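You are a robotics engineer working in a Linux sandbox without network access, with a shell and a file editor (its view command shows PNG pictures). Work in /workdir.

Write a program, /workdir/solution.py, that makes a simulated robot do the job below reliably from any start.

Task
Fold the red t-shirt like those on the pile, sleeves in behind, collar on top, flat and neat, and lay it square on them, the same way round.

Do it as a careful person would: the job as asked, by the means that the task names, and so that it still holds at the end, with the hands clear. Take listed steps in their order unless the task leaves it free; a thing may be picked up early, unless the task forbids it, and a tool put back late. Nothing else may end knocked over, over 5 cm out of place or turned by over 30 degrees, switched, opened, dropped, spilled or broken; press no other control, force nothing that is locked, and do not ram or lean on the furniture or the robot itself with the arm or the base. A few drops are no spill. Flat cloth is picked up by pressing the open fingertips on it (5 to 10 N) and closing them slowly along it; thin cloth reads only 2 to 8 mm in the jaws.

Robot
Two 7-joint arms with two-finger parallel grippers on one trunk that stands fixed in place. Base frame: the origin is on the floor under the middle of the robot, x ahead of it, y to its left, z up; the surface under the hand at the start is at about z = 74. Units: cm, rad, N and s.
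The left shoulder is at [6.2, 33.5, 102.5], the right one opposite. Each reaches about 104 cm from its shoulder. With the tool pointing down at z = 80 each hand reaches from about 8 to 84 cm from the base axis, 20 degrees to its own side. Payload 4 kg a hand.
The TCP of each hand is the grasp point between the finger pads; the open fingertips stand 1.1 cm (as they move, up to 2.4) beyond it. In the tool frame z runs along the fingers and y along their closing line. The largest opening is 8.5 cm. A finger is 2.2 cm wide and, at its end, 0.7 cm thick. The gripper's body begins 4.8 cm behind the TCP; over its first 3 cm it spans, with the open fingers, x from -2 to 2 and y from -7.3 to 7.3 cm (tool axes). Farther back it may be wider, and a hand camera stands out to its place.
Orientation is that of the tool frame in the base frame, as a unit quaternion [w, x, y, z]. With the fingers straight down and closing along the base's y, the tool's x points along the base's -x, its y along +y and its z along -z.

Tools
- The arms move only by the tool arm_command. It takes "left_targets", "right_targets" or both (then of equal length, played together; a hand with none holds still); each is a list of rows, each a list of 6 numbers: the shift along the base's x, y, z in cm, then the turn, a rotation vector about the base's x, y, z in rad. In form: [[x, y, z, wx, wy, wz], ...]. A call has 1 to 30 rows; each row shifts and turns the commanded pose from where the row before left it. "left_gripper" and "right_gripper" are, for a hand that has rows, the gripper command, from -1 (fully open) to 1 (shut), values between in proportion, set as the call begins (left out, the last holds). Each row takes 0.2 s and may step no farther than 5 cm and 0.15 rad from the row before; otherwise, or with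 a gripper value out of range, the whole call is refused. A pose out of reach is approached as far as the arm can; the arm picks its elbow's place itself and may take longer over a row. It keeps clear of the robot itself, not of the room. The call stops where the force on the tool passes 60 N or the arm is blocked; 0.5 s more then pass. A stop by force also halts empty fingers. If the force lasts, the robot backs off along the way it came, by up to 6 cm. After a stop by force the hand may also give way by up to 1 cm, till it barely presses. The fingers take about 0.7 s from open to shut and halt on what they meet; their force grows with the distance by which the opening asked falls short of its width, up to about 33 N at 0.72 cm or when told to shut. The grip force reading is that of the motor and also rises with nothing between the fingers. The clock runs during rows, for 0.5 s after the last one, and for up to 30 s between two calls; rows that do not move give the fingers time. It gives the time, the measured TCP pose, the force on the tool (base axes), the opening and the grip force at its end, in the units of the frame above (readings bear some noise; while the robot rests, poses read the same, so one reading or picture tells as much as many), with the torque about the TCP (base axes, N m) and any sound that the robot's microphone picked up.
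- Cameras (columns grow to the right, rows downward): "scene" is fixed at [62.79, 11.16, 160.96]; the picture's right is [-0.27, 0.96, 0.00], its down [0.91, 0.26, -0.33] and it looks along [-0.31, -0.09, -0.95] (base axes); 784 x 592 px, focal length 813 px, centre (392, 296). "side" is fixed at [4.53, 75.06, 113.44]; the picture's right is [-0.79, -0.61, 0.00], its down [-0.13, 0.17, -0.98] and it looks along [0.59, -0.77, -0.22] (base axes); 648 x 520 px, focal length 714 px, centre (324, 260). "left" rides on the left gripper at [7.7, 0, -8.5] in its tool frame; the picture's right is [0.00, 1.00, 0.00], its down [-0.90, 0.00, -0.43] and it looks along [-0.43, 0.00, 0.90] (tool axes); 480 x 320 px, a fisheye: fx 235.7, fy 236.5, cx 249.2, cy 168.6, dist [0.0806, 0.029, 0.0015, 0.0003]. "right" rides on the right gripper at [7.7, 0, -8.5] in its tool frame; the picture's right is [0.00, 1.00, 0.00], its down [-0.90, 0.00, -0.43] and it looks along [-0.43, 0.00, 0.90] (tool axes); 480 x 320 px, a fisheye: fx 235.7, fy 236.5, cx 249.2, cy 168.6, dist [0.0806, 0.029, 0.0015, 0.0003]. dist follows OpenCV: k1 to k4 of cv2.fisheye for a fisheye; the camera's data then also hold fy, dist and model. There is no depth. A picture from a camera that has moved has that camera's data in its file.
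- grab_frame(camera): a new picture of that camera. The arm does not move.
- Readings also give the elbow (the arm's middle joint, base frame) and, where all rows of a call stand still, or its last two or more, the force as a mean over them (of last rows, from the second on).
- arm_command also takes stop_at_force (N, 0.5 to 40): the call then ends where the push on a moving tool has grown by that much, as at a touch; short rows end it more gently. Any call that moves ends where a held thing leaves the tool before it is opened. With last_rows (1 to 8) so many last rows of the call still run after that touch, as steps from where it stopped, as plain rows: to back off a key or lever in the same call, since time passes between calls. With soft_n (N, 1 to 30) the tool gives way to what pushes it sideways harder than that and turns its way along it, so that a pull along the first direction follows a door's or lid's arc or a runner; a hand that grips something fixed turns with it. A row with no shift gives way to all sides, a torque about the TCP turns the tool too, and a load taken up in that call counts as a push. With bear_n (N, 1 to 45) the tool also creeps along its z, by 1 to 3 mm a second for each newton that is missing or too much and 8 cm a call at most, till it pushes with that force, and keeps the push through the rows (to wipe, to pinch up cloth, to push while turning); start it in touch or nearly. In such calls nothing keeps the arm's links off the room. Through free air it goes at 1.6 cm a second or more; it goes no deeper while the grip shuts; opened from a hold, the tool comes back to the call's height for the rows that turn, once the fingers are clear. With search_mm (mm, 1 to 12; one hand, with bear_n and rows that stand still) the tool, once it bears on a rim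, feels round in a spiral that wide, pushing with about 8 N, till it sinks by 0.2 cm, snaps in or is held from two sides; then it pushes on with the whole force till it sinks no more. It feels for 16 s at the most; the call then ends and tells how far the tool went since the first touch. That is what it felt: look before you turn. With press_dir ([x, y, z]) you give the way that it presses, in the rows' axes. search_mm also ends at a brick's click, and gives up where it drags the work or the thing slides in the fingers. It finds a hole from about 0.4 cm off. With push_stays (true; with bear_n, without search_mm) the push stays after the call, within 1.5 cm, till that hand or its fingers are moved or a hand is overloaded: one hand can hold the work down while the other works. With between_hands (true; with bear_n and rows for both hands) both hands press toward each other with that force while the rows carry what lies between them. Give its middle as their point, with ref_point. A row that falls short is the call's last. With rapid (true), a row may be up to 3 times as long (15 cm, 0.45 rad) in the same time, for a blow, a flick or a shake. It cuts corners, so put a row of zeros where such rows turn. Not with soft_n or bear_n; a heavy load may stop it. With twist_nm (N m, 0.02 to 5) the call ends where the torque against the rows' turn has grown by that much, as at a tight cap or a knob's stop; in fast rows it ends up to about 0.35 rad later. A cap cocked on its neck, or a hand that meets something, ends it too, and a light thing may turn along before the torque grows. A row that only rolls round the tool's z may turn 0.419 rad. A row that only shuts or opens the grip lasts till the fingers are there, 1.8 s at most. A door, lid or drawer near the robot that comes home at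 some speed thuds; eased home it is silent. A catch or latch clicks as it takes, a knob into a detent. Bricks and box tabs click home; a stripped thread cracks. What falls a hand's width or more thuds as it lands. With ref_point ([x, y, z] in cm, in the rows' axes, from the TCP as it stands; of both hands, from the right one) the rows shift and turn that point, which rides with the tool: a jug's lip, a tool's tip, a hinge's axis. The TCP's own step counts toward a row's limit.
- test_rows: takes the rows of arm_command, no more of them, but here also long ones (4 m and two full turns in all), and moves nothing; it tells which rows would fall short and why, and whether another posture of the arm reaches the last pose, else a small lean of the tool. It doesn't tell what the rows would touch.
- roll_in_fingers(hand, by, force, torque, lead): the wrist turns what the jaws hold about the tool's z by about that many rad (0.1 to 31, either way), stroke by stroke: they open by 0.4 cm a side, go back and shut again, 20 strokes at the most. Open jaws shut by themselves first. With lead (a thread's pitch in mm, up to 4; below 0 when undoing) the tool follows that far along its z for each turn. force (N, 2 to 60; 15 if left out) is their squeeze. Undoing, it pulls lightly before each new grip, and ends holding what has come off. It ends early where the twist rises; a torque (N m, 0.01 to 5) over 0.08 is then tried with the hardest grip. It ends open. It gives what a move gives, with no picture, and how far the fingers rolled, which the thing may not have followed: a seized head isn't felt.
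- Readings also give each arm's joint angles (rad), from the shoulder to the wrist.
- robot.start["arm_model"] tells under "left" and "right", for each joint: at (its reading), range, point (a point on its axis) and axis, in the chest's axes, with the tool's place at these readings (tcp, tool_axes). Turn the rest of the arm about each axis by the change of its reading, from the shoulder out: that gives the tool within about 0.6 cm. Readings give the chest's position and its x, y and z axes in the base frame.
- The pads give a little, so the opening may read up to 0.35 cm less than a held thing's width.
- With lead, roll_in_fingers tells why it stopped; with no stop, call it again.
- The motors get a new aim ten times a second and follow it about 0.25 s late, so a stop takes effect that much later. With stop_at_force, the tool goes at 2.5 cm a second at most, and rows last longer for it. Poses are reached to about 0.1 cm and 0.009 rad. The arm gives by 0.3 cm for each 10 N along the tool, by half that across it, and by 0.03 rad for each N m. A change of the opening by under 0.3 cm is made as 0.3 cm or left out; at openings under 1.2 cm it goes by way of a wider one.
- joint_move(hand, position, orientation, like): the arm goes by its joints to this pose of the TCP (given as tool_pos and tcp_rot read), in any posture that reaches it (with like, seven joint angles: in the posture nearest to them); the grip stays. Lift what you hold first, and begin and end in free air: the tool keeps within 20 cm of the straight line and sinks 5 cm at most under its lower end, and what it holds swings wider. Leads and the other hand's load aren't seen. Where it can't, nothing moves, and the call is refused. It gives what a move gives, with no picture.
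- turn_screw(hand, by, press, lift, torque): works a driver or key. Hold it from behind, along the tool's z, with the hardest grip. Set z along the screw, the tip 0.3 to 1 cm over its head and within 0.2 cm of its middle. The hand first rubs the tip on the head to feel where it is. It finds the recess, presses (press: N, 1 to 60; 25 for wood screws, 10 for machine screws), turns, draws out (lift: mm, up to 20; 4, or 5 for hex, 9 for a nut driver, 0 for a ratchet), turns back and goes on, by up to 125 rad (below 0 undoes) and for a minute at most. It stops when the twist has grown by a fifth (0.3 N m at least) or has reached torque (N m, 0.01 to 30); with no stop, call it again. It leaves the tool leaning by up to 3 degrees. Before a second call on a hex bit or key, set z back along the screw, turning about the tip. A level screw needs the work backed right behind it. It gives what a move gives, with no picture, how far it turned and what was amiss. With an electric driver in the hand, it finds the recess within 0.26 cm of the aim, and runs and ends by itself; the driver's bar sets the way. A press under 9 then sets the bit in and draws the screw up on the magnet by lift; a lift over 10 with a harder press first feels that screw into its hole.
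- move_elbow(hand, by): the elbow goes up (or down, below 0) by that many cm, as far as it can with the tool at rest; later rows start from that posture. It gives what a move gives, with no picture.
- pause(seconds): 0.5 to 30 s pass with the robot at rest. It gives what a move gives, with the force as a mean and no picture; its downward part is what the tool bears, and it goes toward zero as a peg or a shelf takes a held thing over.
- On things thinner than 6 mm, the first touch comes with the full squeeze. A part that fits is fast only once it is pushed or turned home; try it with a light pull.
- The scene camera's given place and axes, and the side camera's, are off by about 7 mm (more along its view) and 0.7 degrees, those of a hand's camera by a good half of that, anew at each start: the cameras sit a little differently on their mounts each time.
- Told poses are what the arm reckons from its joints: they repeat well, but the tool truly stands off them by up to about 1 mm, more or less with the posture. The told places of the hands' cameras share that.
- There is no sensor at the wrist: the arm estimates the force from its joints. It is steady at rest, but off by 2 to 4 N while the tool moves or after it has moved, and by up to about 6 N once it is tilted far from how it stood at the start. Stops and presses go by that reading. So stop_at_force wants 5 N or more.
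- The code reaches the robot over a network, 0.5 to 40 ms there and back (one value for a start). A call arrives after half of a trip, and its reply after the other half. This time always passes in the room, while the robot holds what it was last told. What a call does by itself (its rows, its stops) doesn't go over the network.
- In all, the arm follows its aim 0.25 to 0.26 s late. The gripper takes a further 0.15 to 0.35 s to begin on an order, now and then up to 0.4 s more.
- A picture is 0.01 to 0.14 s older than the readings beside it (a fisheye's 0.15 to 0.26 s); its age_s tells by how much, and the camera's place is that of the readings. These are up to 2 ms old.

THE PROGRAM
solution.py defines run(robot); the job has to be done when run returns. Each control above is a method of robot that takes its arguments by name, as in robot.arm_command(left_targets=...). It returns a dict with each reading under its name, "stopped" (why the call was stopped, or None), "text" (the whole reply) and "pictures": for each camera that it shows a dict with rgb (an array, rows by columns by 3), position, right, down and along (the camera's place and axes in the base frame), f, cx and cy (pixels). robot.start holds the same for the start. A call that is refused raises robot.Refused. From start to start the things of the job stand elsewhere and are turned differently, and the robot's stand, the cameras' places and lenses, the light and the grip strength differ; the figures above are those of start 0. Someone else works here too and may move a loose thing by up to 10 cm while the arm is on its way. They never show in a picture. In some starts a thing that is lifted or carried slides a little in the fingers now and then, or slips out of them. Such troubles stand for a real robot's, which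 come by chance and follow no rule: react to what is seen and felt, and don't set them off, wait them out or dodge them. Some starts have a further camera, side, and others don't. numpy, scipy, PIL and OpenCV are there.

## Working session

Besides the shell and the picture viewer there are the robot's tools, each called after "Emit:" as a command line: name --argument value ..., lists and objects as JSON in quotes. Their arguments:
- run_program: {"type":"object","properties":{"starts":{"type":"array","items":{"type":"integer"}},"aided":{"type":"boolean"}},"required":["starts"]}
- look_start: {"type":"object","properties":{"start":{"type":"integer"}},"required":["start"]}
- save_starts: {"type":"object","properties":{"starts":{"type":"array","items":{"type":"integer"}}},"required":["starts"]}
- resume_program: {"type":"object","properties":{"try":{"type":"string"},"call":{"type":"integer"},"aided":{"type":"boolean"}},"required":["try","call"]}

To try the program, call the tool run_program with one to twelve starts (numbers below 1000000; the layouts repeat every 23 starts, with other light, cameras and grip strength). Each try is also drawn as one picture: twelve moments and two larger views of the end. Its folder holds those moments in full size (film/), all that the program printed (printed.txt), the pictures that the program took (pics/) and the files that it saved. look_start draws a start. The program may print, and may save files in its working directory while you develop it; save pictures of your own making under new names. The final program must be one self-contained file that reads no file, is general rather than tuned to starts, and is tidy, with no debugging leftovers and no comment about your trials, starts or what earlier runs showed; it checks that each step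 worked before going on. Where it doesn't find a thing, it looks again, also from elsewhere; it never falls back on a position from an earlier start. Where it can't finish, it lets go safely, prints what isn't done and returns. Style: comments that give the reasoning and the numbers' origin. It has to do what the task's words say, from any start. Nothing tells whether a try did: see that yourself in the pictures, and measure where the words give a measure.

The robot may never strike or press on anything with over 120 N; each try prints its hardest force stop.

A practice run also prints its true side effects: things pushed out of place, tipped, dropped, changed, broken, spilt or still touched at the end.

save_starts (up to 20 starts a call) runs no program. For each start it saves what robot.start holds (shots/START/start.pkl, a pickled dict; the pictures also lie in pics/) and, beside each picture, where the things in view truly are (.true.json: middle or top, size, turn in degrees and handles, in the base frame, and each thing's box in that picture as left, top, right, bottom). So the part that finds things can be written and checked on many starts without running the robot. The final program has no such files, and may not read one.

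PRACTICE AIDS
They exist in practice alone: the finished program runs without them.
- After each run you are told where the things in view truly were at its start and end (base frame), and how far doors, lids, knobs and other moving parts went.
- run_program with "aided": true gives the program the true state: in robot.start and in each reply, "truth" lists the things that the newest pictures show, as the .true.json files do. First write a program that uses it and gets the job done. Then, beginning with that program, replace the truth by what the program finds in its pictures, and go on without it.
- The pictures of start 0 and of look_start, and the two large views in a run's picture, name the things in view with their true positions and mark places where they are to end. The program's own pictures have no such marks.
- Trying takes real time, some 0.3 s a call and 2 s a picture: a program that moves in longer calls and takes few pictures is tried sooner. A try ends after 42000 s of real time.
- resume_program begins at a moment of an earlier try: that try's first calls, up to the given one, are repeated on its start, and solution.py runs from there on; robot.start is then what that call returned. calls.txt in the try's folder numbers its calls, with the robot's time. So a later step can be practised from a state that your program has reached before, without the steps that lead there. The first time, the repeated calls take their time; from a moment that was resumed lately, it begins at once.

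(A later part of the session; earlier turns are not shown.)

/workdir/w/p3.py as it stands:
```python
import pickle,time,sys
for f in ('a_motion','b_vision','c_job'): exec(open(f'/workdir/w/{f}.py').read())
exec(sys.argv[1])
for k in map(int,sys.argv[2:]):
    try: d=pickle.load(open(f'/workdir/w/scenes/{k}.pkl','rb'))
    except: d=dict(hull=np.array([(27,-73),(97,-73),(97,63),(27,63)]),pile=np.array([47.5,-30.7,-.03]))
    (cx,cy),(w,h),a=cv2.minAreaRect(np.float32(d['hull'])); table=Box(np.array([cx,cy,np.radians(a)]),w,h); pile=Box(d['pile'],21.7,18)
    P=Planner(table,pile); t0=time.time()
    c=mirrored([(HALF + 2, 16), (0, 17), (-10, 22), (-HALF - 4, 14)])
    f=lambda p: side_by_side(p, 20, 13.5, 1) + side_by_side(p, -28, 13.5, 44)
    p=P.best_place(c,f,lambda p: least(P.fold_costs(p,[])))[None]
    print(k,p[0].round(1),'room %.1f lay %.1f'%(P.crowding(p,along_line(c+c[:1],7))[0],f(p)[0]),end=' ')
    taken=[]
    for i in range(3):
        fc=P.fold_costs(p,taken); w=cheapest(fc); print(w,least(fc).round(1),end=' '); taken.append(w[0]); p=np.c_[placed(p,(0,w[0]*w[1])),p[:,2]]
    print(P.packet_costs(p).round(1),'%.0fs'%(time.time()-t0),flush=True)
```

```bash
cd /workdir/runs; ls -d 019*; for d in 019_start46 019_start50 019_start56 019_start57; do ls $d 2>/dev/null | wc -l; tail -2 $d/log.txt 2>/dev/null | cut -c1-200; done; for d in 019_*; do echo "== $d"; grep -E '^(choice|   = |MISHAP|SOFT|END|Trace)' $d/log.txt | sed 's/TRUTH.*top/top/; s/, /,/g; s/   = place//' | cut -c1-210; done
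```

```text
019_start46
019_start47
019_start48
019_start49
019_start50
019_start56
019_start57
019_start58
019_start59
019_start62
019_start65
019_start68
12
hem [[71.47, 5.2], [66.31, 35.6]]
## lay_by_hem t 123.8 real 3966
11
## lay_by_corners t 101.2 real 2959
  t=107.5 dt=6.3 rows=25 real=243  L [44.39,34.33,77.95] F[0.6,-0.5,1.1] w=0.65 g=9.2 J[0.3,0.6,0.4,2.1,-0.5,0.5,-0.8] E[30,27,136] R [43.97,-6.48,77.63] F[1.3,0.6,-1.0] w=0.31 g=22.1 J[0.3,0.8,-0.5,1
12
hem [[71.86, -20.51], [66.39, 9.67]]
## lay_by_hem t 107.4 real 3043
11
  t=117.5 dt=3.5 rows=15 real=9  L [42.73,11.91,114.29] F[-0.3,0.4,0.0] w=3.72 g=0.1 J[0.3,0.2,-0.3,1.3,0.1,1.6,-0.1] E[15,31,143] R [49.09,-45.3,98.23] F[1.4,-0.4,-0.4] w=3.76 g=0.0 J[0.1,0.4,0.6,1.6
  t=119.2 dt=1.7 rows=5 real=4  L [55.58,4.22,114.28] F[-0.1,0.9,-0.9] w=3.72 g=0.2 J[0.4,0.5,-0.3,0.9,0.2,1.5,-0.1] E[25,26,140] R [49.1,-45.26,98.25] F[0.9,-1.3,-0.5] w=3.76 g=0.1 J[0.1,0.4,0.6,1.6,
== 019_start46
MISHAP stopped in row 2 (left hand): the force on the tool changed by as much as was asked; the commanded pose now lies on the row's line,as far along as the tool got
MISHAP stopped in row 2 (right hand): the force on the tool changed by as much as was asked; the commanded pose now lies on the row's line,as far along as the tool got
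MISHAP stopped in row 1 (right hand): the force on the tool changed by as much as was asked; the commanded pose now lies on the row's line,as far along as the tool got
== 019_start47
MISHAP stopped in row 2 (left hand): the force on the tool changed by as much as was asked; the commanded pose now lies on the row's line,as far along as the tool got
MISHAP stopped in row 2 (right hand): the force on the tool changed by as much as was asked; the commanded pose now lies on the row's line,as far along as the tool got
 [65.02,36.01,-1.02] misfit 0.36 ends [-21.71,21.64] wide [21.04,-20.07] edges [15.2,15.6,15.7,17.8,21.0,15.1] [14.7,16.0,16.4,18.5,20.3,18.0] top 77.1
   = front 2.76
 [64.98,36.01,-1.02] misfit 0.36 ends [-21.67,21.66] wide [20.95,-20.14] edges [15.3,15.7,15.7,17.8,20.9,15.1] [14.6,16.1,16.6,18.4,20.3,17.8] top 77.1
choice (-1,14,'left',0.4) 19.81
 [52.86,27.96,-1.01] misfit 0.48 ends [-21.86,21.58] wide [23.39,-17.13] edges [15.1,15.6,15.9,20.8,23.0,17.5] [15.9,16.6,16.7,16.6,13.5,10.2] top 75.9
choice (1,11,'left',0.8) 16.25
 [63.0,31.58,-1.04] misfit 0.36 ends [-21.35,22.84] wide [10.59,-24.74] edges [6.9,8.0,8.0,8.1,8.2,10.2] [14.7,15.3,15.7,21.1,24.0,17.5] top 77.6
choice (-1,0,'left',0) 27.93
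 [62.71,30.52,-1.09] misfit 0.49 ends [-21.37,21.58] wide [9.67,-8.84] edges [8.1,8.6,8.4,8.1,7.6,9.8] [8.7,8.7,8.9,8.8,8.9,8.8] top 77.7
SOFT the folded shirt is not square
   = packet [68.78,17.92,-1.14] size 20.65 20.27 misfit 0.78 edges [1.0,9.9,9.9,9.6] [10.1,8.9,8.0,8.3] top 80.2
SOFT the shirt does not lie square on the pile
   = result lo [-15.08,-10.26] hi [8.11,14.57] pile [10.81,8.97] area 408.72 top 85.1
END real 9065
== 019_start48
MISHAP stopped in row 2 (left hand): the force on the tool changed by as much as was asked; the commanded pose now lies on the row's line,as far along as the tool got
MISHAP stopped in row 2 (right hand): the force on the tool changed by as much as was asked; the commanded pose now lies on the row's line,as far along as the tool got
 [62.82,-1.23,0.42] misfit 0.37 ends [-21.49,22.11] wide [19.0,-19.31] edges [15.0,16.1,16.6,18.6,18.4,16.6] [14.7,15.5,15.6,19.0,19.5,16.2] top 77.0
   = front 3.33
 [62.85,-1.05,0.42] misfit 0.36 ends [-21.48,22.03] wide [18.78,-19.53] edges [14.7,16.0,16.6,18.1,18.3,16.6] [14.9,15.7,15.7,19.1,19.8,16.5] top 77.0
choice (1,20,'right',0) 11.17
 [54.77,18.03,0.42] misfit 0.41 ends [-21.24,21.91] wide [19.44,-24.57] edges [15.6,16.1,16.8,19.2,19.0,16.4] [15.3,15.9,15.9,21.1,24.4,17.1] top 76.4
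choice (-1,8,'right',0) 5.83
 [58.61,10.86,0.41] misfit 0.18 ends [-21.36,22.35] wide [19.92,-9.96] edges [15.2,15.5,15.7,18.6,19.0,16.1] [10.2,9.7,9.2,9.2,9.0,9.0] top 77.3
choice (1,3,'right',0) 1.82
 [58.08,14.16,0.43] misfit 0.2 ends [-21.4,22.41] wide [9.56,-9.49] edges [9.6,9.5,9.2,9.1,9.4,9.5] [9.5,9.5,9.3,9.3,9.2,9.2] top 77.9
SOFT the folded shirt is not square
   = packet [71.58,21.59,0.58] size 23.14 21.15 misfit 0.32 edges [10.4,10.1,9.6,9.2] [9.0,10.6,10.8,10.0] top 78.2
   = result lo [-10.92,-10.72] hi [11.29,11.65] pile [10.89,8.98] area 420.12 top 82.0
END real 8376
== 019_start49
MISHAP stopped in row 2 (left hand): the force on the tool changed by as much as was asked; the commanded pose now lies on the row's line,as far along as the tool got
MISHAP stopped in row 2 (right hand): the force on the tool changed by as much as was asked; the commanded pose now lies on the row's line,as far along as the tool got
 [58.16,8.37,0.52] misfit 0.37 ends [-21.59,22.0] wide [20.71,-19.72] edges [14.4,15.9,16.3,20.8,19.3,16.1] [15.4,16.0,16.0,19.9,19.5,16.1] top 77.4
   = front 3.21
 [58.25,8.33,0.52] misfit 0.37 ends [-21.7,21.99] wide [20.78,-19.65] edges [14.6,15.9,16.4,20.8,19.3,16.3] [15.4,16.0,15.8,19.9,19.3,15.8] top 77.4
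choice (1,11,'right',0) 0.47
 [52.97,18.55,0.54] misfit 0.39 ends [-21.36,22.05] wide [20.84,-24.59] edges [15.3,16.0,16.6,20.8,20.2,16.0] [15.6,15.9,16.2,21.5,24.1,17.0] top 76.2
choice (-1,11,'right',0) 0.77
 [59.53,9.33,0.5] misfit 0.24 ends [-21.27,21.85] wide [23.04,-9.17] edges [14.8,15.4,15.5,20.7,23.0,16.3] [8.6,9.1,8.9,8.7,8.9,9.2] top 76.6
choice (1,0,'right',0) 1.2
 [59.36,9.99,0.52] misfit 0.48 ends [-21.61,21.73] wide [8.51,-8.86] edges [8.3,8.4,8.3,8.3,8.2,8.6] [8.5,8.9,8.8,8.4,8.3,8.3] top 77.2
   = packet [71.82,17.43,0.57] size 23.33 17.25 misfit 0.23 edges [7.6,8.6,8.6,8.8] [8.2,8.6,8.4,8.4] top 77.3
   = result lo [-10.95,-9.52] hi [11.78,8.47] pile [10.85,8.92] area 371.8 top 81.9
END real 8538
== 019_start50
MISHAP stopped in row 2 (left hand): the force on the tool changed by as much as was asked; the commanded pose now lies on the row's line,as far along as the tool got
MISHAP stopped in row 2 (right hand): the force on the tool changed by as much as was asked; the commanded pose now lies on the row's line,as far along as the tool got
== 019_start56
MISHAP stopped in row 2 (left hand): the force on the tool changed by as much as was asked; the commanded pose now lies on the row's line,as far along as the tool got
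MISHAP stopped in row 2 (right hand): the force on the tool changed by as much as was asked; the commanded pose now lies on the row's line,as far along as the tool got
== 019_start57
MISHAP stopped in row 2 (left hand): the force on the tool changed by as much as was asked; the commanded pose now lies on the row's line,as far along as the tool got
MISHAP stopped in row 2 (right hand): the force on the tool changed by as much as was asked; the commanded pose now lies on the row's line,as far along as the tool got
== 019_start58
MISHAP stopped in row 2 (left hand): the force on the tool changed by as much as was asked; the commanded pose now lies on the row's line,as far along as the tool got
MISHAP stopped in row 2 (right hand): the force on the tool changed by as much as was asked; the commanded pose now lies on the row's line,as far along as the tool got
 [58.88,2.34,-0.52] misfit 0.38 ends [-21.78,22.17] wide [19.88,-22.87] edges [15.6,16.0,16.2,19.2,18.5,14.8] [15.5,15.8,16.0,21.0,22.5,16.7] top 76.6
   = front 2.73
 [58.96,2.5,-0.52] misfit 0.36 ends [-21.75,22.09] wide [19.74,-22.97] edges [15.6,15.9,16.1,18.8,18.5,14.8] [15.7,16.0,16.3,21.0,22.7,16.7] top 76.6
choice (-1,11,'left',0) 0.08
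 [54.41,-8.23,-0.58] misfit 0.42 ends [-21.6,21.96] wide [23.64,-23.32] edges [15.5,16.3,16.4,21.8,23.0,16.9] [15.5,16.1,16.2,20.9,23.5,16.9] top 76.4
choice (1,11,'left',0) 0.54
 [60.74,0.22,-0.54] misfit 0.2 ends [-21.62,21.66] wide [10.2,-23.01] edges [9.2,10.2,9.9,9.9,10.2,10.1] [15.2,15.5,15.4,20.0,22.6,17.3] top 77.7
choice (-1,0,'left',0) 0.36
 [61.09,-0.21,-0.54] misfit 0.26 ends [-21.9,21.68] wide [9.05,-8.98] edges [8.3,9.3,9.1,9.0,9.1,8.8] [9.0,9.0,9.0,8.9,8.8,8.7] top 77.5
   = packet [73.24,-7.28,-0.58] size 22.36 18.65 misfit 0.26 edges [9.0,9.2,9.4,9.4] [9.3,9.5,9.6,9.2] top 77.6
   = result lo [-10.5,-10.12] hi [11.69,9.56] pile [10.74,8.93] area 408.0 top 81.7
END real 8487
== 019_start59
MISHAP stopped in row 2 (right hand): the force on the tool changed by as much as was asked; the commanded pose now lies on the row's line,as far along as the tool got
MISHAP stopped in row 2 (right hand): the force on the tool changed by as much as was asked; the commanded pose now lies on the row's line,as far along as the tool got
MISHAP stopped in row 1 (right hand): the force on the tool changed by as much as was asked; the commanded pose now lies on the row's line,as far along as the tool got
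 [75.63,-35.47,1.06] misfit 0.33 ends [-21.46,21.92] wide [19.18,-19.85] edges [15.3,16.1,16.4,18.0,18.7,17.6] [15.3,15.6,15.9,18.3,20.0,16.6] top 77.5
   = front 1.94
 [75.76,-35.53,1.06] misfit 0.33 ends [-21.37,21.98] wide [19.32,-19.68] edges [15.4,16.1,16.5,18.0,18.8,17.7] [15.1,15.7,15.8,18.1,19.7,16.2] top 77.5
choice (-1,0,'left',0) 189.93
 [75.6,-35.53,1.06] misfit 0.33 ends [-21.32,22.07] wide [19.27,-19.89] edges [15.4,16.1,16.3,18.0,18.7,17.6] [15.2,15.7,15.9,18.3,20.1,16.3] top 77.5
choice (1,14,'right',0.8) 169.25
 [63.89,-27.63,1.09] misfit 0.21 ends [-21.05,21.79] wide [8.82,-23.82] edges [8.5,8.7,8.4,8.5,8.8,9.0] [14.9,15.3,15.6,19.8,24.1,15.5] top 77.1
choice (-1,0,'right',0.8) 85.38
 [65.78,-26.65,1.16] misfit 0.73 ends [-21.65,22.33] wide [9.01,-8.38] edges [9.0,9.0,8.8,8.8,9.0,9.2] [8.6,7.7,7.0,6.6,6.4,6.2] top 77.5
SOFT a side fold is not straight
   = packet [71.27,-13.46,1.17] size 23.11 17.09 misfit 0.26 edges [8.4,8.5,8.3,8.4] [7.1,8.8,8.5,8.2] top 77.7
   = result lo [-10.46,-9.23] hi [9.3,9.06] pile [10.7,8.89] area 308.92 top 83.0
END real 8244
== 019_start62
MISHAP stopped in row 2 (left hand): the force on the tool changed by as much as was asked; the commanded pose now lies on the row's line,as far along as the tool got
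MISHAP stopped in row 2 (right hand): the force on the tool changed by as much as was asked; the commanded pose now lies on the row's line,as far along as the tool got
MISHAP out of reach
END real 1708
== 019_start65
MISHAP stopped in row 2 (left hand): the force on the tool changed by as much as was asked; the commanded pose now lies on the row's line,as far along as the tool got
MISHAP stopped in row 2 (right hand): the force on the tool changed by as much as was asked; the commanded pose now lies on the row's line,as far along as the tool got
 [65.03,43.94,-1.06] misfit 0.34 ends [-21.67,21.88] wide [19.38,-24.59] edges [15.3,15.8,15.5,19.0,18.6,14.8] [14.9,15.9,16.0,21.6,24.8,16.4] top 77.0
   = front 3.04
 [65.07,43.98,-1.06] misfit 0.34 ends [-21.71,21.85] wide [19.27,-24.85] edges [15.4,15.7,15.5,18.7,18.5,14.6] [14.9,15.8,16.2,21.9,25.1,16.7] top 77.0
choice (-1,14,'left',0.8) 54.15
 [53.24,36.22,-1.03] misfit 0.46 ends [-21.87,21.65] wide [23.77,-16.94] edges [15.4,15.4,16.0,21.1,23.9,17.8] [15.7,16.3,16.7,16.8,14.0,10.6] top 75.9
choice (1,8,'left',0.8) 41.05
 [61.71,38.18,-1.15] misfit 0.52 ends [-20.84,22.44] wide [8.97,-24.84] edges [7.2,6.9,7.2,7.2,7.7,9.0] [14.3,15.1,15.9,21.8,24.8,17.8] top 76.9
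SOFT a side fold is not straight
choice (-1,6,'left',0) 171.37
 [56.0,34.9,-1.22] misfit 0.7 ends [-20.76,21.33] wide [9.04,-8.99] edges [8.8,7.8,7.9,8.0,8.7,9.0] [8.3,9.0,9.0,8.7,8.8,8.5] top 77.6
SOFT the folded shirt is not square
   = packet [61.69,19.38,-1.0] size 21.87 19.03 misfit 0.88 edges [6.4,8.7,8.2,7.2] [10.3,10.3,10.5,10.1] top 79.5
   = result lo [-11.46,-10.89] hi [9.83,10.95] pile [10.78,8.98] area 369.12 top 84.9
END real 8603
== 019_start68
MISHAP stopped in row 2 (left hand): the force on the tool changed by as much as was asked; the commanded pose now lies on the row's line,as far along as the tool got
MISHAP stopped in row 2 (right hand): the force on the tool changed by as much as was asked; the commanded pose now lies on the row's line,as far along as the tool got
 [70.6,7.71,0.66] misfit 0.34 ends [-21.66,22.03] wide [19.46,-19.93] edges [14.6,15.6,15.8,19.4,18.6,15.5] [14.7,15.3,15.8,18.3,19.7,17.0] top 77.6
   = front 2.09
 [70.66,7.79,0.67] misfit 0.35 ends [-21.7,22.0] wide [19.5,-20.04] edges [14.4,15.6,15.8,19.6,18.7,15.6] [15.0,15.5,15.8,18.2,19.6,17.5] top 77.6
choice (1,17,'right',0) 12.83
 [60.43,21.98,0.72] misfit 0.34 ends [-21.4,21.62] wide [20.25,-24.26] edges [15.1,15.9,16.4,20.4,19.5,13.9] [15.4,15.6,15.8,20.8,23.8,17.0] top 76.1
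choice (-1,11,'right',0) 15.92
 [68.06,13.87,0.72] misfit 0.34 ends [-21.34,22.03] wide [22.48,-8.97] edges [14.4,15.2,15.7,20.6,22.4,16.8] [9.1,8.9,8.9,8.8,8.9,8.8] top 77.1
choice (1,6,'right',0) 16.12
 [64.39,19.17,0.73] misfit 0.18 ends [-21.54,21.77] wide [9.5,-9.34] edges [9.5,9.4,9.1,8.8,8.9,9.1] [9.4,9.4,9.3,9.1,8.9,8.9] top 77.1
   = packet [76.16,29.49,0.86] size 23.28 19.96 misfit 0.27 edges [9.8,10.1,9.9,9.4] [8.5,10.1,9.8,9.0] top 77.5
MISHAP the cloth is out of reach
END real 7815
```

```bash
cd /workdir/w; /usr/bin/time -v python3 p3.py "" 3 2>&1 | grep -E 'Maximum res|room'; free -g | head -2; cd ../runs; python3 - <<'E'
import re
for d in ('019_start49','017_start26'):
    L=open(d+'/log.txt').read().split('\n'); out=[]
    for l in L:
        if l.startswith('##'): out.append('\n'+l[3:]+': ')
        m=re.match(r'  t=\S+ dt=(\S+) rows=(\d+) real=(\d+)',l)
        if m and int(m[3])>20: out.append(f'{m[1]}/{m[3]} ')
        if l.startswith('move_elbow'): out.append('E ')
    print(''.join(out))
E
grep -B3 -A1 'MISHAP out of' 019_start62/log.txt | cut -c1-420
```

```text
               total        used        free      shared  buff/cache   available
Mem:               3           0           3           0           0           3

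survey t 0.0 real 0: 
draw_out t 51.1 real 241: 1.3/86 2.1/212 5.1/581 2.9/281 2.1/193 1.3/119 2.0/169 
lay_by_corners t 72.0 real 1906: 5.6/393 2.7/83 1.3/27 1.9/109 
lay_by_corners t 91.0 real 2551: 5.4/293 2.0/70 
lay_by_hem t 103.2 real 2932: 25.5/69 1.4/23 5.5/221 7.2/589 30.8/1555 3.4/74 
take_side t 194.4 real 6069: 2.3/25 5.8/186 3.5/110 3.1/59 2.0/36 
take_side t 222.8 real 6556: 2.4/61 2.5/98 4.2/111 2.5/78 1.9/43 
take_side t 249.9 real 7055: 3.3/35 1.6/41 2.9/90 2.2/39 2.5/35 
fold_in_half t 274.5 real 7370: 2.3/27 1.7/62 5.4/209 2.4/57 1.9/38 
lay_on_pile t 310.7 real 7872: 2.3/98 2.3/87 4.6/152 3.1/72 3.1/57 1.8/29 
check_result t 335.9 real 8482: E 
put_down t 352.9 real 8526: 

survey t 0.0 real 0: 
draw_out t 55.2 real 220: 1.3/42 5.6/383 4.9/354 2.9/162 2.0/101 1.4/74 5.5/332 
lay_by_corners t 85.9 real 1701: 5.3/319 2.7/98 1.4/35 5.5/359 
lay_by_corners t 108.3 real 2548: 5.4/331 2.1/102 
lay_by_hem t 120.8 real 3002: 10.3/30 1.4/49 5.5/393 7.3/306 2.7/31 
spread_sleeves t 159.3 real 3859: 1.9/54 2.4/81 1.5/39 1.5/26 
fold_side t 174.6 real 4105: 1.5/47 1.3/42 3.8/149 1.4/52 1.6/44 
fold_side t 194.8 real 4504: 1.4/45 2.7/85 1.4/41 1.6/36 
fold_in_half t 211.1 real 4770: 2.4/61 5.5/183 3.6/102 2.1/92 2.3/73 
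lay_on_pile t 245.2 real 5360: 1.4/29 1.5/75 3.2/120 4.4/130 2.8/99 1.4/34 1.8/29 
check_result t 266.4 real 5911: 
put_down t 277.8 real 5948: 
  t=72.4 dt=3.4 rows=23 real=354  L [47.18,-38.1,121.98] F[-0.5,0.5,-1.9] w=0.45 g=34.0 J[1.2,0.7,0.3,0.8,-0.3,0.8,-0.5] E[17,9,135]
      ! left hand out of reach, approached as far as the arm can: row 12 (row 12: the arm would meet the other arm; short by 0.5 cm and 0.017 rad)
      !! time: 72.4 | left_tool_pos: [47.18, -38.1, 121.98] | left_tcp_rot: [0.343, 0.875, -0.168, 0.298] | left_force: [-0.5, 0.5, -1.9] | left_moment: [-0.25, -0.23, 0.13] | left_gripper_width: 0.45 | left_gripper_force: 34.0 | left_joint angles: [1.168, 0.67, 0.328, 0.766, -0.325, 0.792, -0.518] | left_elbow: [16.79, 9.11, 135.3] | left hand out of reach, approached as far as the arm can: row 12 (row 12: the arm w
MISHAP out of reach
## put_down t 72.4 real 876
```

```bash
cd /workdir/runs; cat ../w/sheet.py | head -20; ls 019_start49 | tr '\n' ' '; python3 ../w/sheet.py /workdir/w/s.png 4 480 400 $(for n in 48 49 58 59 47 65; do ls 019_start$n/d*_result_scene.jpg; ls 019_start$n/d*_result.png; done)
```

```text
import sys,glob,cv2,numpy as np,os
# sheet.py out cols w h files...
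out,cols,w,h=sys.argv[1],int(sys.argv[2]),int(sys.argv[3]),int(sys.argv[4])
ims=[]
for f in sys.argv[5:]:
    im=cv2.imread(f); k=min(w/im.shape[1],h/im.shape[0]); im=cv2.resize(im,None,fx=k,fy=k,interpolation=cv2.INTER_AREA if k<1 else cv2.INTER_CUBIC)
    o=np.zeros((h,w,3),np.uint8); o[:im.shape[0],:im.shape[1]]=im[:h,:w]
    p=f.split('/'); cv2.putText(o,(p[1] if len(p)>2 else '')+' '+p[-1][:-4],(3,14),0,0.45,(0,255,255),1); ims.append(o)
while len(ims)%cols: ims.append(0*ims[0])
cv2.imwrite(out,np.vstack([np.hstack(ims[i:i+cols]) for i in range(0,len(ims),cols)]))
calls.txt d01_survey.png d02_pile.png d03_shirt_survey.png d04_pinch_draw_out.png d05_pinch_draw_out.png d06_shirt_lay_by_corners.png d07_pinch_lay_by_corners.png d08_shirt_lay_by_corners.png d09_pinch_lay_by_hem.png d10_shirt_lay_by_hem.png d11_shirt_lay_by_hem.png d12_pinch_take_side.png d13_led_take_side_scene.jpg d14_led_take_side_side.jpg d15_shirt_take_side.png d16_take_side_scene.jpg d17_take_side_side.jpg d18_pinch_take_side.png d19_led_take_side_scene.jpg d20_led_take_side_side.jpg d21_led_take_side_scene.jpg d22_led_take_side_side.jpg d23_shirt_take_side.png d24_take_side_scene.jpg d25_take_side_side.jpg d26_pinch_take_side.png d27_led_take_side_scene.jpg d28_led_take_side_side.jpg d29_shirt_take_side.png d30_take_side_scene.jpg d31_take_side_side.jpg d32_pinch_fold_in_half.png d33_led_fold_in_half_scene.jpg d34_led_fold_in_half_side.jpg d35_pile.png d36_shirt_fold_in_half.png d37_packet_scene.jpg d38_packet_side.jpg d39_pinch_lay_on_pile.png d40_led_lay_on_pile_scene.jpg d41_led_lay_on_pile_side.jpg d42_led_lay_on_pile_scene.jpg d43_led_lay_on_pile_side.jpg d44_led_lay_on_pile_scene.jpg d45_led_lay_on_pile_side.jpg d46_result.png d47_result_scene.jpg d48_result_side.jpg film film.png log.txt pics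 printed.txt solution.py 
```

```bash
cd /workdir/w; echo "import resource; print('MB',resource.getrusage(0).ru_maxrss//1024)" >> p3.py; python3 p3.py "" 3; python3 p3.py "" 13; df -h /workdir | tail -1; du -sh /workdir/runs
```

```text
3 [58.   8.   0.5] room 0.0 lay 0.0 (1, 11, 'right', 0) [0.6] (-1, 11, 'right', 0) [0.6] (1, 0, 'right', 0) [0.4] [0.4] 31s
MB 733
13 [ 68. -30.   1.] room 5.4 lay 2.0 (1, 11, 'right', 0.4) [40.8] (-1, 8, 'right', 0.8) [32.] (1, 0, 'right', 0) [8.9] [5.] 5s
MB 218
/dev/vda        252G  3.9G   78G   5% /
1.8G	/workdir/runs
```

View /workdir/w/s.png

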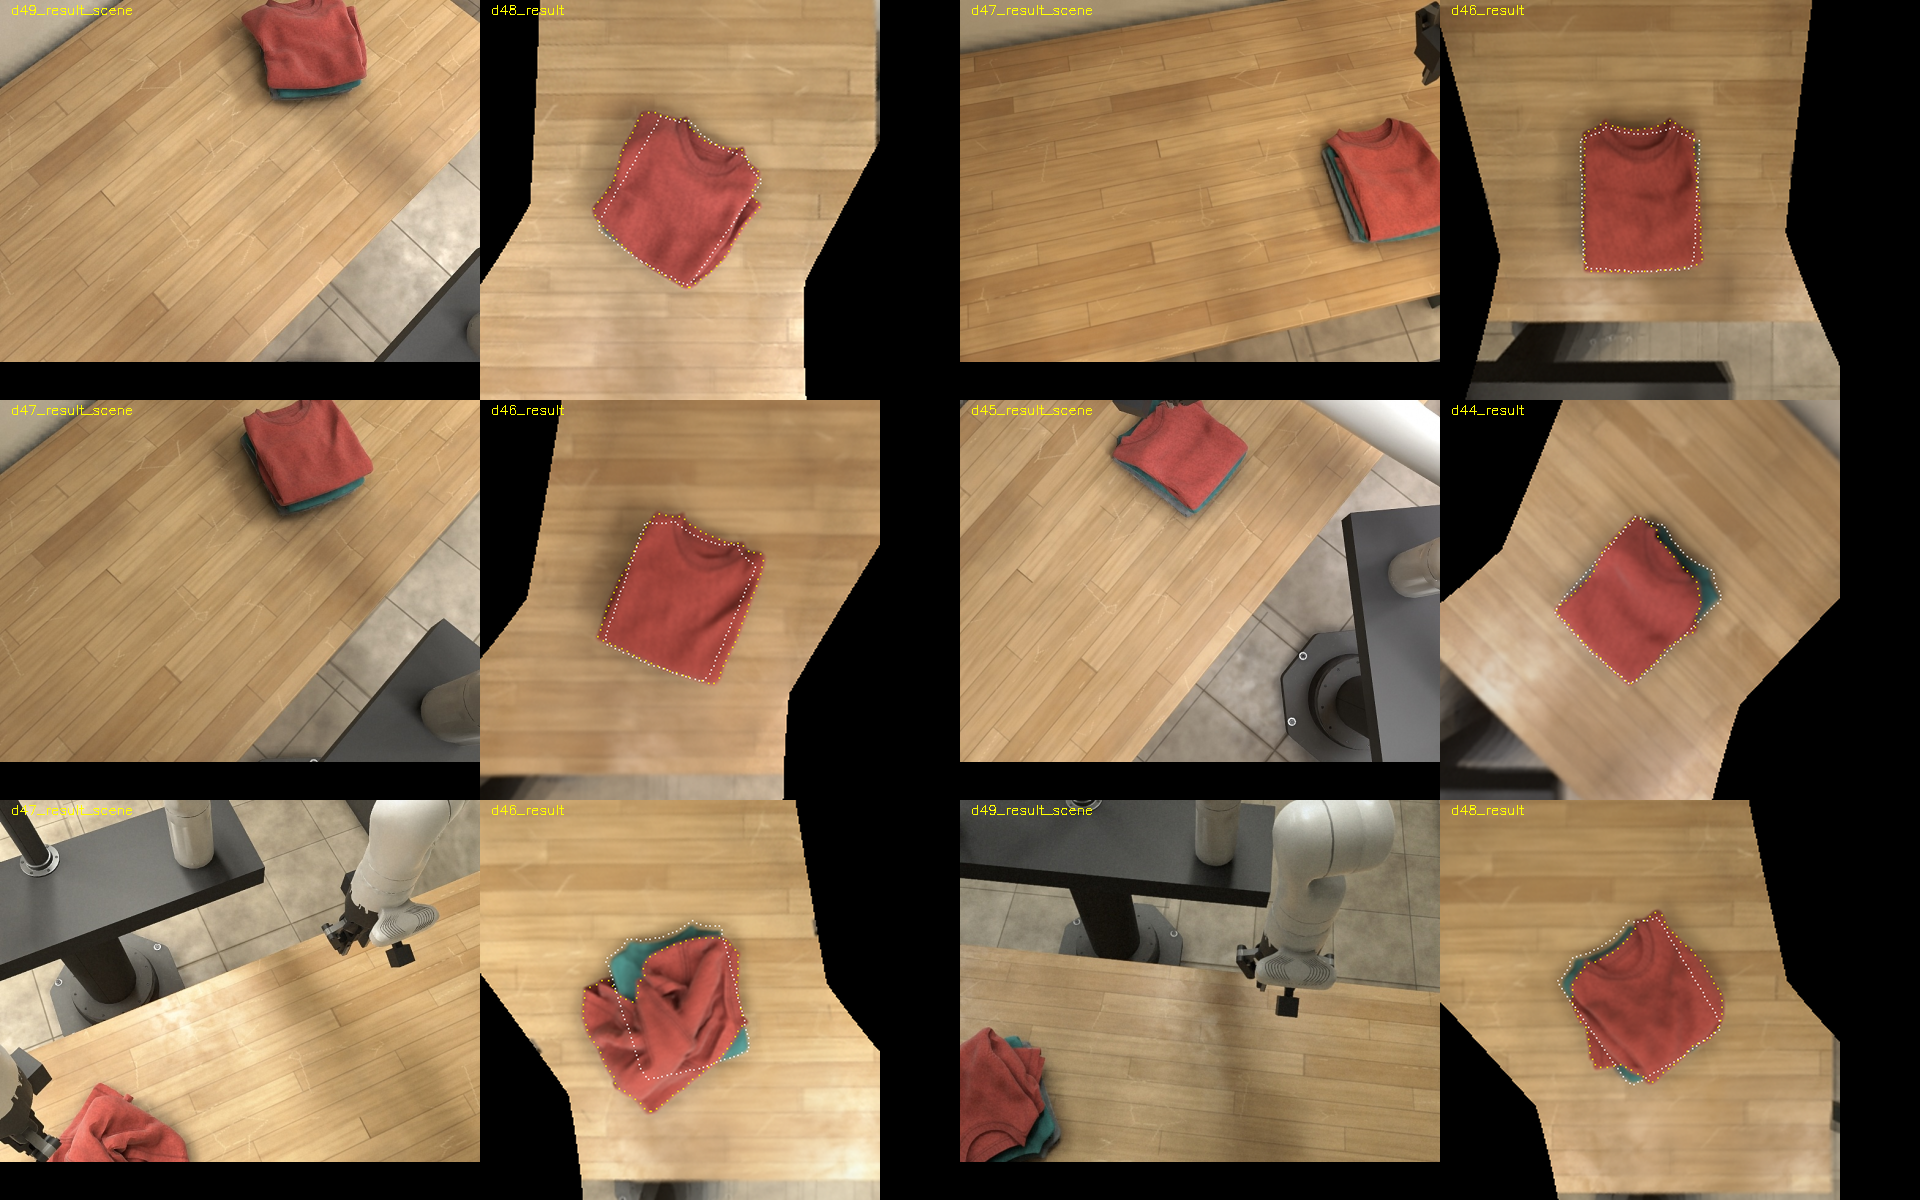

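```bash
cd /workdir/runs; cat ../w/crop.py | head; python3 ../w/crop.py /workdir/w/s.png 6 320 $(for n in 47 65 48 59; do ls 019_start$n/d*_shirt_lay_by_hem.png | tail -1; ls 019_start$n/d*_shirt_take_side.png | tail -3;  ls 019_start$n/d*_shirt_fold_in_half.png;  ls 019_start$n/d*_pinch_lay_on_pile.png; done)
```

```text
import sys,cv2,numpy as np
# crop.py out cols size files... : crops round the red area
out,cols,S=sys.argv[1],int(sys.argv[2]),int(sys.argv[3])
ims=[]
for f in sys.argv[4:]:
    im=cv2.imread(f); b,g,r=[im[...,i].astype(float)+4 for i in range(3)]
    m=((np.log(r*b/g/g)>0.3)&(np.log(r/g)>0.45)).astype(np.uint8); m=cv2.morphologyEx(m,cv2.MORPH_OPEN,np.ones((5,5),np.uint8))
    n,lab,st,_=cv2.connectedComponentsWithStats(m)
    if n>1:
        x,y,w,h,_=st[1+np.argmax(st[1:,4])]; s=int(max(w,h)*1.25)+10; cx,cy=x+w//2,y+h//2
```

View /workdir/w/s.png

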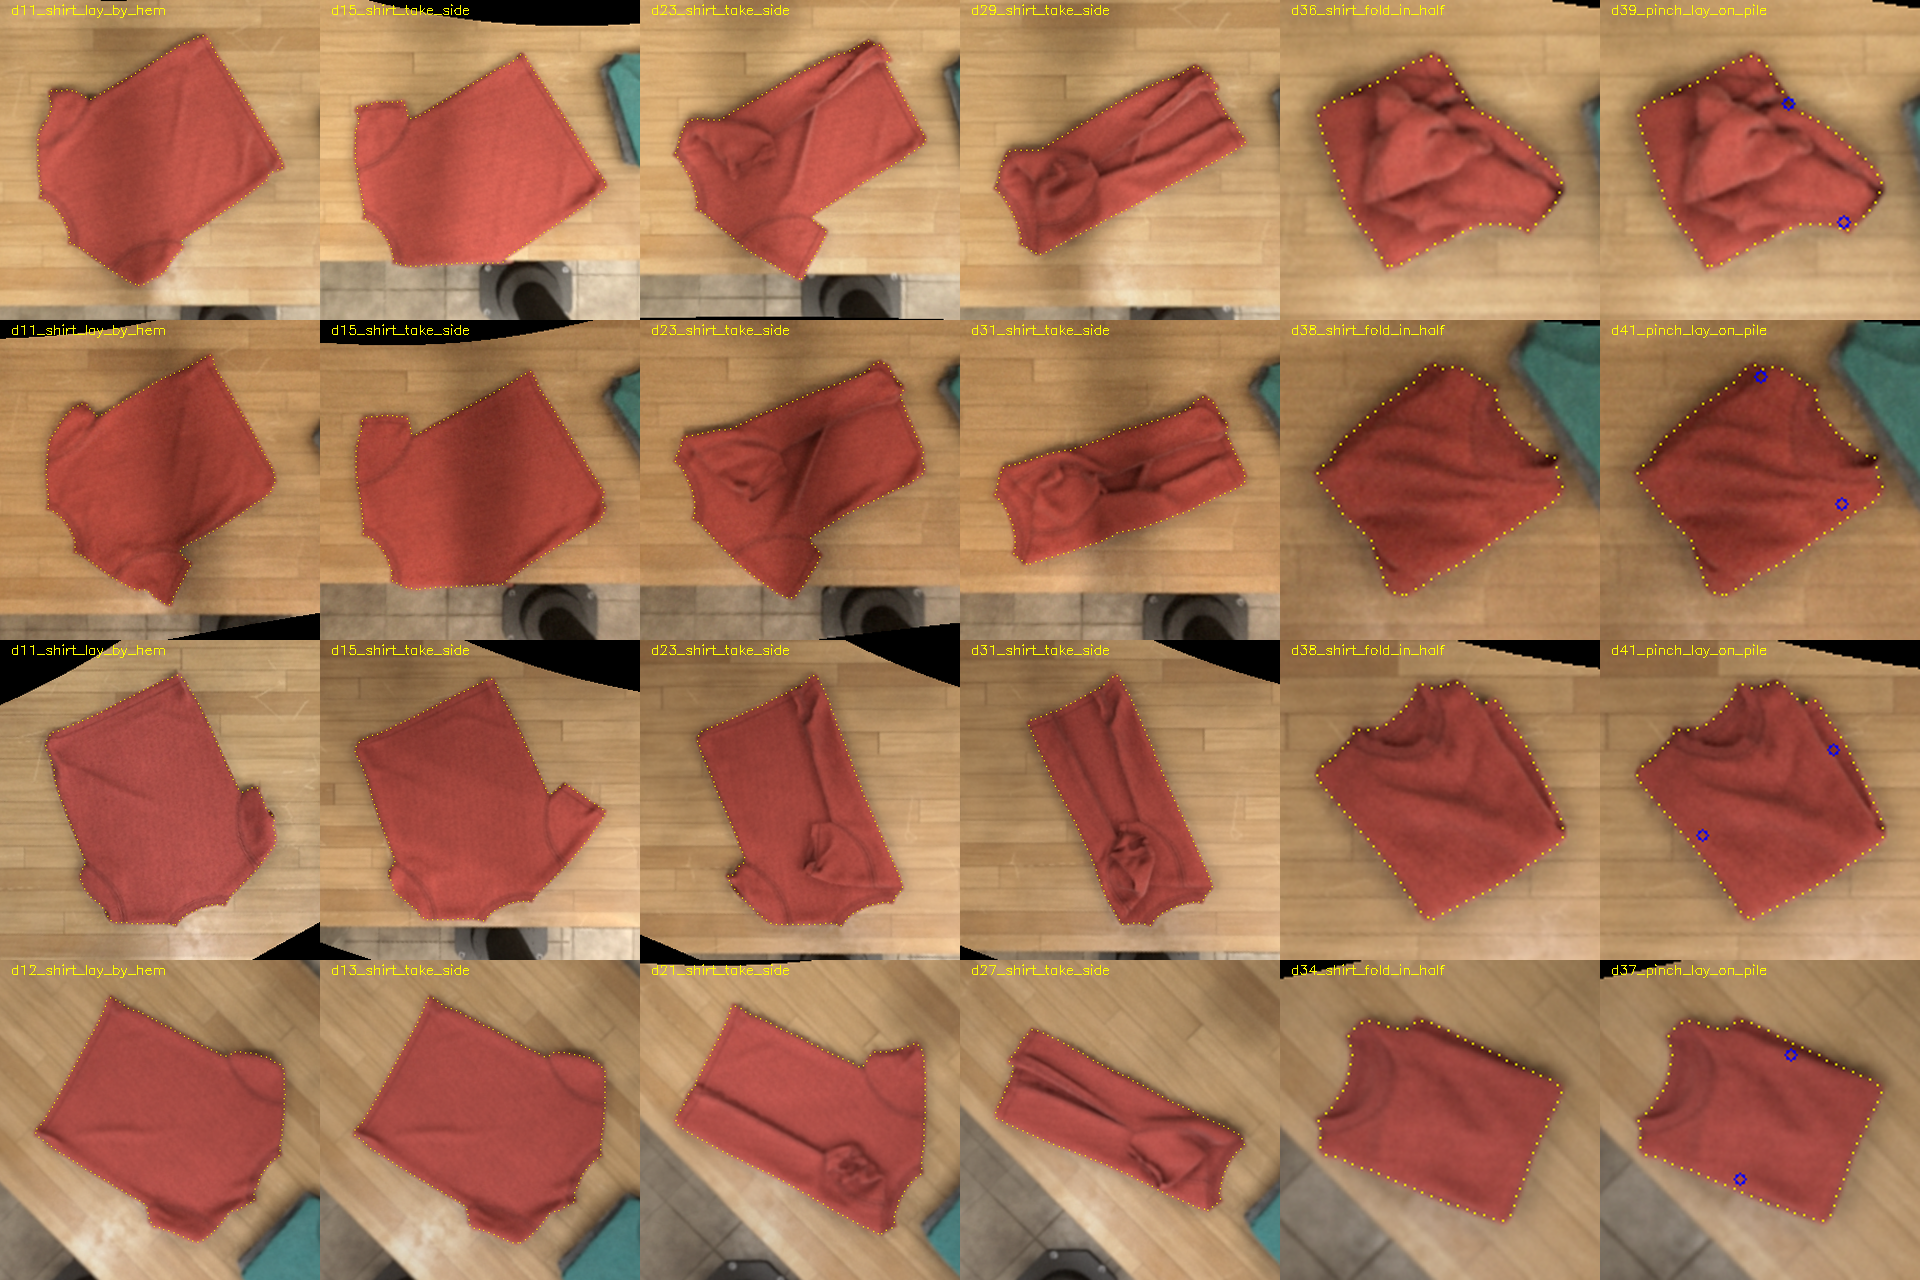

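```bash
cd /workdir/runs; for n in 47 65 48 68 49; do echo == $n; awk '/^## fold_in_half/{f=1} /^pile/{f=0} f' 019_start$n/log.txt | grep -v TRUTH | head -9 | cut -c1-250 | sed 's/real=[0-9]*//; s/F\[[^]]*\]//g'; done; python3 ../w/crop.py /workdir/w/s.png 4 480 $(for n in 47 65 48 68 ; do ls 019_start$n/d*_led_fold_in_half_s*.jpg 019_start$n/d*_packet_s*.jpg;   done)
```

```text
== 47
## fold_in_half t 269.8 real 7777
pinch left [65.66, 42.57] 5.2 right [47.05, 44.89] 5.2
  t=276.9 dt=7.1 rows=19   L [65.87,42.32,86.36]  w=3.84 g=0.0 J[-0.2,1.0,-0.1,0.8,0.1,1.5,-0.4] E[41,40,125] R [46.15,44.01,86.32]  w=3.84 g=0.0 J[1.2,1.1,0.1,0.8,0.4,0.6,-0.5] E[19,3,120]
  t=279.3 dt=2.4 rows=4   L [65.94,42.34,76.63]  w=3.84 g=0.1 J[-0.2,1.1,-0.1,0.9,0.1,1.3,-0.4] E[43,40,121] R [46.18,44.21,76.83]  w=3.84 g=0.1 J[1.2,1.3,0.1,0.6,0.4,0.7,-0.5] E[20,5,113]
  t=285.1 dt=5.8 rows=1   L [65.97,42.38,76.57]  w=0.14 g=5.0 J[-0.2,1.1,-0.1,0.9,0.1,1.3,-0.4] E[43,40,121] R [46.38,44.1,76.85]  w=0.17 g=31.3 J[1.2,1.3,0.1,0.6,0.4,0.7,-0.5] E[20,5,112]
  t=287.2 dt=2.1 rows=1   L [65.9,42.36,78.85]  w=4.62 g=0.0 J[-0.2,1.1,-0.1,0.9,0.1,1.3,-0.4] E[42,40,122]
  t=288.6 dt=1.4 rows=3   L [65.95,42.36,76.48]  w=4.62 g=0.9 J[-0.2,1.1,-0.1,0.9,0.1,1.3,-0.4] E[43,40,121]
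  t=294.4 dt=5.8 rows=1   L [66.09,42.22,76.61]  w=0.48 g=4.2 J[-0.2,1.1,-0.1,0.9,0.1,1.3,-0.4] E[43,40,121]
   got (0.48, 4.2, 0.18) (0.17, 31.7, 0.65)
== 65
## fold_in_half t 272.2 real 7521
pinch left [56.68, 54.63] 5.06 right [42.83, 50.85] 5.06
  t=279.5 dt=7.3 rows=20   L [56.62,54.5,86.26]  w=3.85 g=0.0 J[-0.4,0.9,0.1,1.1,-0.1,1.3,0.1] E[36,46,130] R [42.19,49.6,86.03]  w=3.75 g=0.0 J[1.3,1.2,0.2,0.8,-0.2,0.4,0.1] E[18,4,119]
  t=281.8 dt=2.3 rows=4   L [56.68,54.52,76.7]  w=3.92 g=0.7 J[-0.4,1.0,0.1,1.2,-0.1,1.1,0.1] E[39,47,125] R [42.3,49.81,76.66]  w=3.8 g=0.4 J[1.2,1.4,0.2,0.6,-0.2,0.5,0.0] E[20,6,111]
  t=283.5 dt=1.7 rows=1   L [56.84,54.31,76.89]  w=0.2 g=20.2 J[-0.4,1.0,0.1,1.2,-0.1,1.2,0.1] E[39,47,125] R [42.51,49.82,76.86]  w=0.33 g=19.7 J[1.2,1.3,0.2,0.6,-0.2,0.5,0.0] E[20,6,112]
   got (0.2, 20.2, 0.2) (0.33, 19.7, 0.7)
  t=287.9 dt=4.4 rows=14   L [69.31,18.24,78.97]  w=0.15 g=19.5 J[0.2,1.2,0.0,0.7,-0.1,1.4,-0.5] E[44,26,119] R [56.11,12.55,78.85]  w=0.33 g=19.4 J[0.9,1.0,0.2,1.1,-0.1,0.8,0.5] E[29,-6,125]
  t=290.8 dt=2.9 rows=1   L [69.31,18.24,78.98]  w=2.95 g=0.0 J[0.2,1.2,0.0,0.7,-0.1,1.4,-0.5] E[44,26,119] R [56.11,12.54,78.87]  w=3.0 g=0.0 J[0.9,1.0,0.2,1.1,-0.1,0.8,0.5] E[29,-6,125]
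  t=292.6 dt=1.8 rows=5   L [69.78,16.49,89.99]  w=2.95 g=0.1 J[0.2,1.0,0.0,0.7,-0.1,1.4,-0.5] E[40,26,125] R [56.71,10.65,89.88]  w=3.0 g=0.1 J[0.8,0.8,0.2,1.1,-0.1,1.0,0.5] E[28,-10,130]
== 48
## fold_in_half t 282.6 real 6770
pinch left [37.51, 13.5] 6.71 right [43.1, -0.98] 6.71
  t=287.8 dt=5.2 rows=10   L [37.47,13.34,86.17]  w=3.83 g=0.1 J[-0.3,0.6,-1.1,2.2,0.8,0.6,-0.2] E[27,40,138] R [43.05,-1.14,86.22]  w=3.81 g=0.0 J[0.8,0.6,0.3,1.8,-0.5,0.8,-1.3] E[22,-17,138]
move_elbow left 290.1 None [37.47, 13.35, 86.16] [21.51, 32.71, 141.6] [0.058, 0.386, -0.531, 2.192, 0.258, 0.44, 0.377]
  t=292.7 dt=2.6 rows=4   L [37.59,13.39,76.6]  w=3.92 g=2.2 J[0.3,0.6,-0.2,2.3,0.4,0.1,0.2] E[29,26,137] R [43.17,-1.14,76.61]  w=3.89 g=1.9 J[0.7,0.8,0.2,1.8,-0.6,0.6,-1.2] E[28,-14,133]
  t=298.5 dt=5.8 rows=1   L [37.76,13.33,76.85]  w=0.19 g=38.3 J[0.3,0.6,-0.2,2.3,0.4,0.1,0.2] E[29,26,137] R [43.33,-0.96,76.88]  w=0.41 g=12.5 J[0.7,0.7,0.2,1.8,-0.6,0.6,-1.2] E[28,-14,133]
   got (0.19, 38.3, 0.2) (0.41, 12.5, 0.21)
  t=303.4 dt=4.9 rows=14   L [74.17,29.88,78.93]  w=0.16 g=38.9 J[-0.2,1.1,-0.5,0.9,0.3,1.1,1.0] E[43,42,120] R [80.21,15.51,78.9]  w=0.35 g=11.7 J[0.6,1.3,0.2,0.7,-0.7,0.5,-1.2] E[40,-12,115]
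  t=307.7 dt=4.3 rows=1   L [74.17,29.86,78.92]  w=2.97 g=0.0 J[-0.2,1.1,-0.5,0.9,0.3,1.1,1.0] E[43,42,120] R [80.12,15.55,78.84]  w=2.97 g=0.1 J[0.6,1.3,0.2,0.7,-0.7,0.5,-1.2] E[40,-12,115]
== 68
## fold_in_half t 267.8 real 7155
pinch left [44.86, 11.74] 7.01 right [54.3, 0.32] 7.01
  t=272.8 dt=5.0 rows=10   L [44.84,11.9,86.19]  w=3.8 g=0.0 J[0.1,0.5,-0.5,2.0,0.4,0.5,-0.0] E[25,31,140] R [54.0,0.23,86.19]  w=3.83 g=0.0 J[0.3,0.8,-0.3,1.3,0.0,1.0,-1.4] E[35,-23,131]
  t=275.2 dt=2.4 rows=4   L [44.98,11.85,76.68]  w=3.89 g=1.7 J[0.3,0.7,-0.2,2.1,0.5,0.2,-0.1] E[31,25,136] R [54.15,0.41,76.58]  w=3.89 g=1.0 J[0.4,1.0,-0.3,1.3,0.0,0.8,-1.4] E[38,-22,127]
  t=280.9 dt=5.7 rows=1   L [45.13,11.76,76.89]  w=0.4 g=10.0 J[0.3,0.7,-0.2,2.1,0.5,0.2,-0.1] E[31,25,136] R [54.26,0.5,76.82]  w=0.36 g=10.7 J[0.4,1.0,-0.3,1.3,0.0,0.8,-1.4] E[38,-22,127]
   got (0.4, 10.0, 0.2) (0.36, 10.7, 0.21)
  t=285.3 dt=4.4 rows=14   L [75.69,39.46,78.93]  w=0.33 g=7.1 J[-0.4,1.2,-0.6,0.9,0.4,1.1,0.8] E[42,47,119] R [83.67,27.78,78.22]  w=0.33 g=9.5 J[0.7,1.5,-0.0,0.5,0.0,-0.1,-1.5] E[40,-8,104]
  t=288.2 dt=2.9 rows=1   L [75.69,39.46,78.94]  w=3.0 g=0.0 J[-0.4,1.2,-0.6,0.9,0.4,1.1,0.8] E[42,47,119] R [83.68,27.78,78.25]  w=3.0 g=0.1 J[0.7,1.5,-0.0,0.5,0.0,-0.1,-1.5] E[40,-8,104]
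  t=290.4 dt=2.2 rows=5   L [77.15,40.74,89.95]  w=3.0 g=0.1 J[-0.4,1.1,-0.6,0.7,0.4,1.3,0.8] E[40,46,123] R [85.04,29.01,88.75]  w=3.04 g=0.1 J[0.7,1.4,-0.0,0.5,-0.0,-0.1,-1.5] E[39,-8,109]
== 49
## fold_in_half t 274.5 real 7370
pinch left [38.8, 6.21] 6.81 right [45.3, -5.86] 6.81
  t=279.2 dt=4.7 rows=9   L [38.81,6.28,86.27]  w=3.8 g=0.1 J[0.2,0.5,-0.6,2.1,0.5,0.5,-0.1] E[24,29,140] R [45.25,-6.14,86.46]  w=3.8 g=0.1 J[0.3,0.6,-0.3,1.7,-0.1,0.8,-1.5] E[29,-27,138]
  t=281.5 dt=2.3 rows=4   L [38.8,6.2,76.65]  w=3.84 g=1.2 J[0.5,0.7,-0.2,2.1,0.7,0.2,-0.2] E[29,22,136] R [45.29,-6.13,76.69]  w=3.8 g=0.6 J[0.3,0.8,-0.3,1.8,-0.0,0.5,-1.5] E[34,-25,133]
  t=283.2 dt=1.7 rows=1   L [39.04,6.21,76.86]  w=0.24 g=37.5 J[0.5,0.7,-0.2,2.1,0.6,0.2,-0.2] E[29,22,136] R [45.42,-6.01,76.87]  w=0.28 g=37.9 J[0.3,0.8,-0.3,1.8,-0.0,0.5,-1.5] E[34,-25,133]
   got (0.24, 37.5, 0.2) (0.28, 37.9, 0.21)
  t=288.6 dt=5.4 rows=14   L [74.85,26.72,79.09]  w=0.24 g=37.7 J[-0.2,1.2,-0.7,0.9,0.5,1.1,0.8] E[44,42,119] R [80.64,14.03,79.13]  w=0.28 g=37.0 J[0.4,1.3,-0.2,0.7,-0.1,0.5,-1.4] E[43,-17,115]
  t=291.0 dt=2.4 rows=1   L [74.86,26.72,79.11]  w=3.04 g=0.1 J[-0.2,1.2,-0.7,0.9,0.5,1.1,0.8] E[44,42,119] R [80.65,14.05,79.07]  w=2.96 g=0.0 J[0.4,1.3,-0.2,0.7,-0.1,0.5,-1.4] E[43,-17,115]
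  t=292.9 dt=1.9 rows=5   L [76.59,27.7,90.03]  w=3.04 g=0.0 J[-0.2,1.1,-0.7,0.7,0.5,1.3,0.8] E[42,41,122] R [82.18,15.0,89.88]  w=3.0 g=0.1 J[0.4,1.2,-0.3,0.7,-0.0,0.5,-1.5] E[41,-18,120]
```

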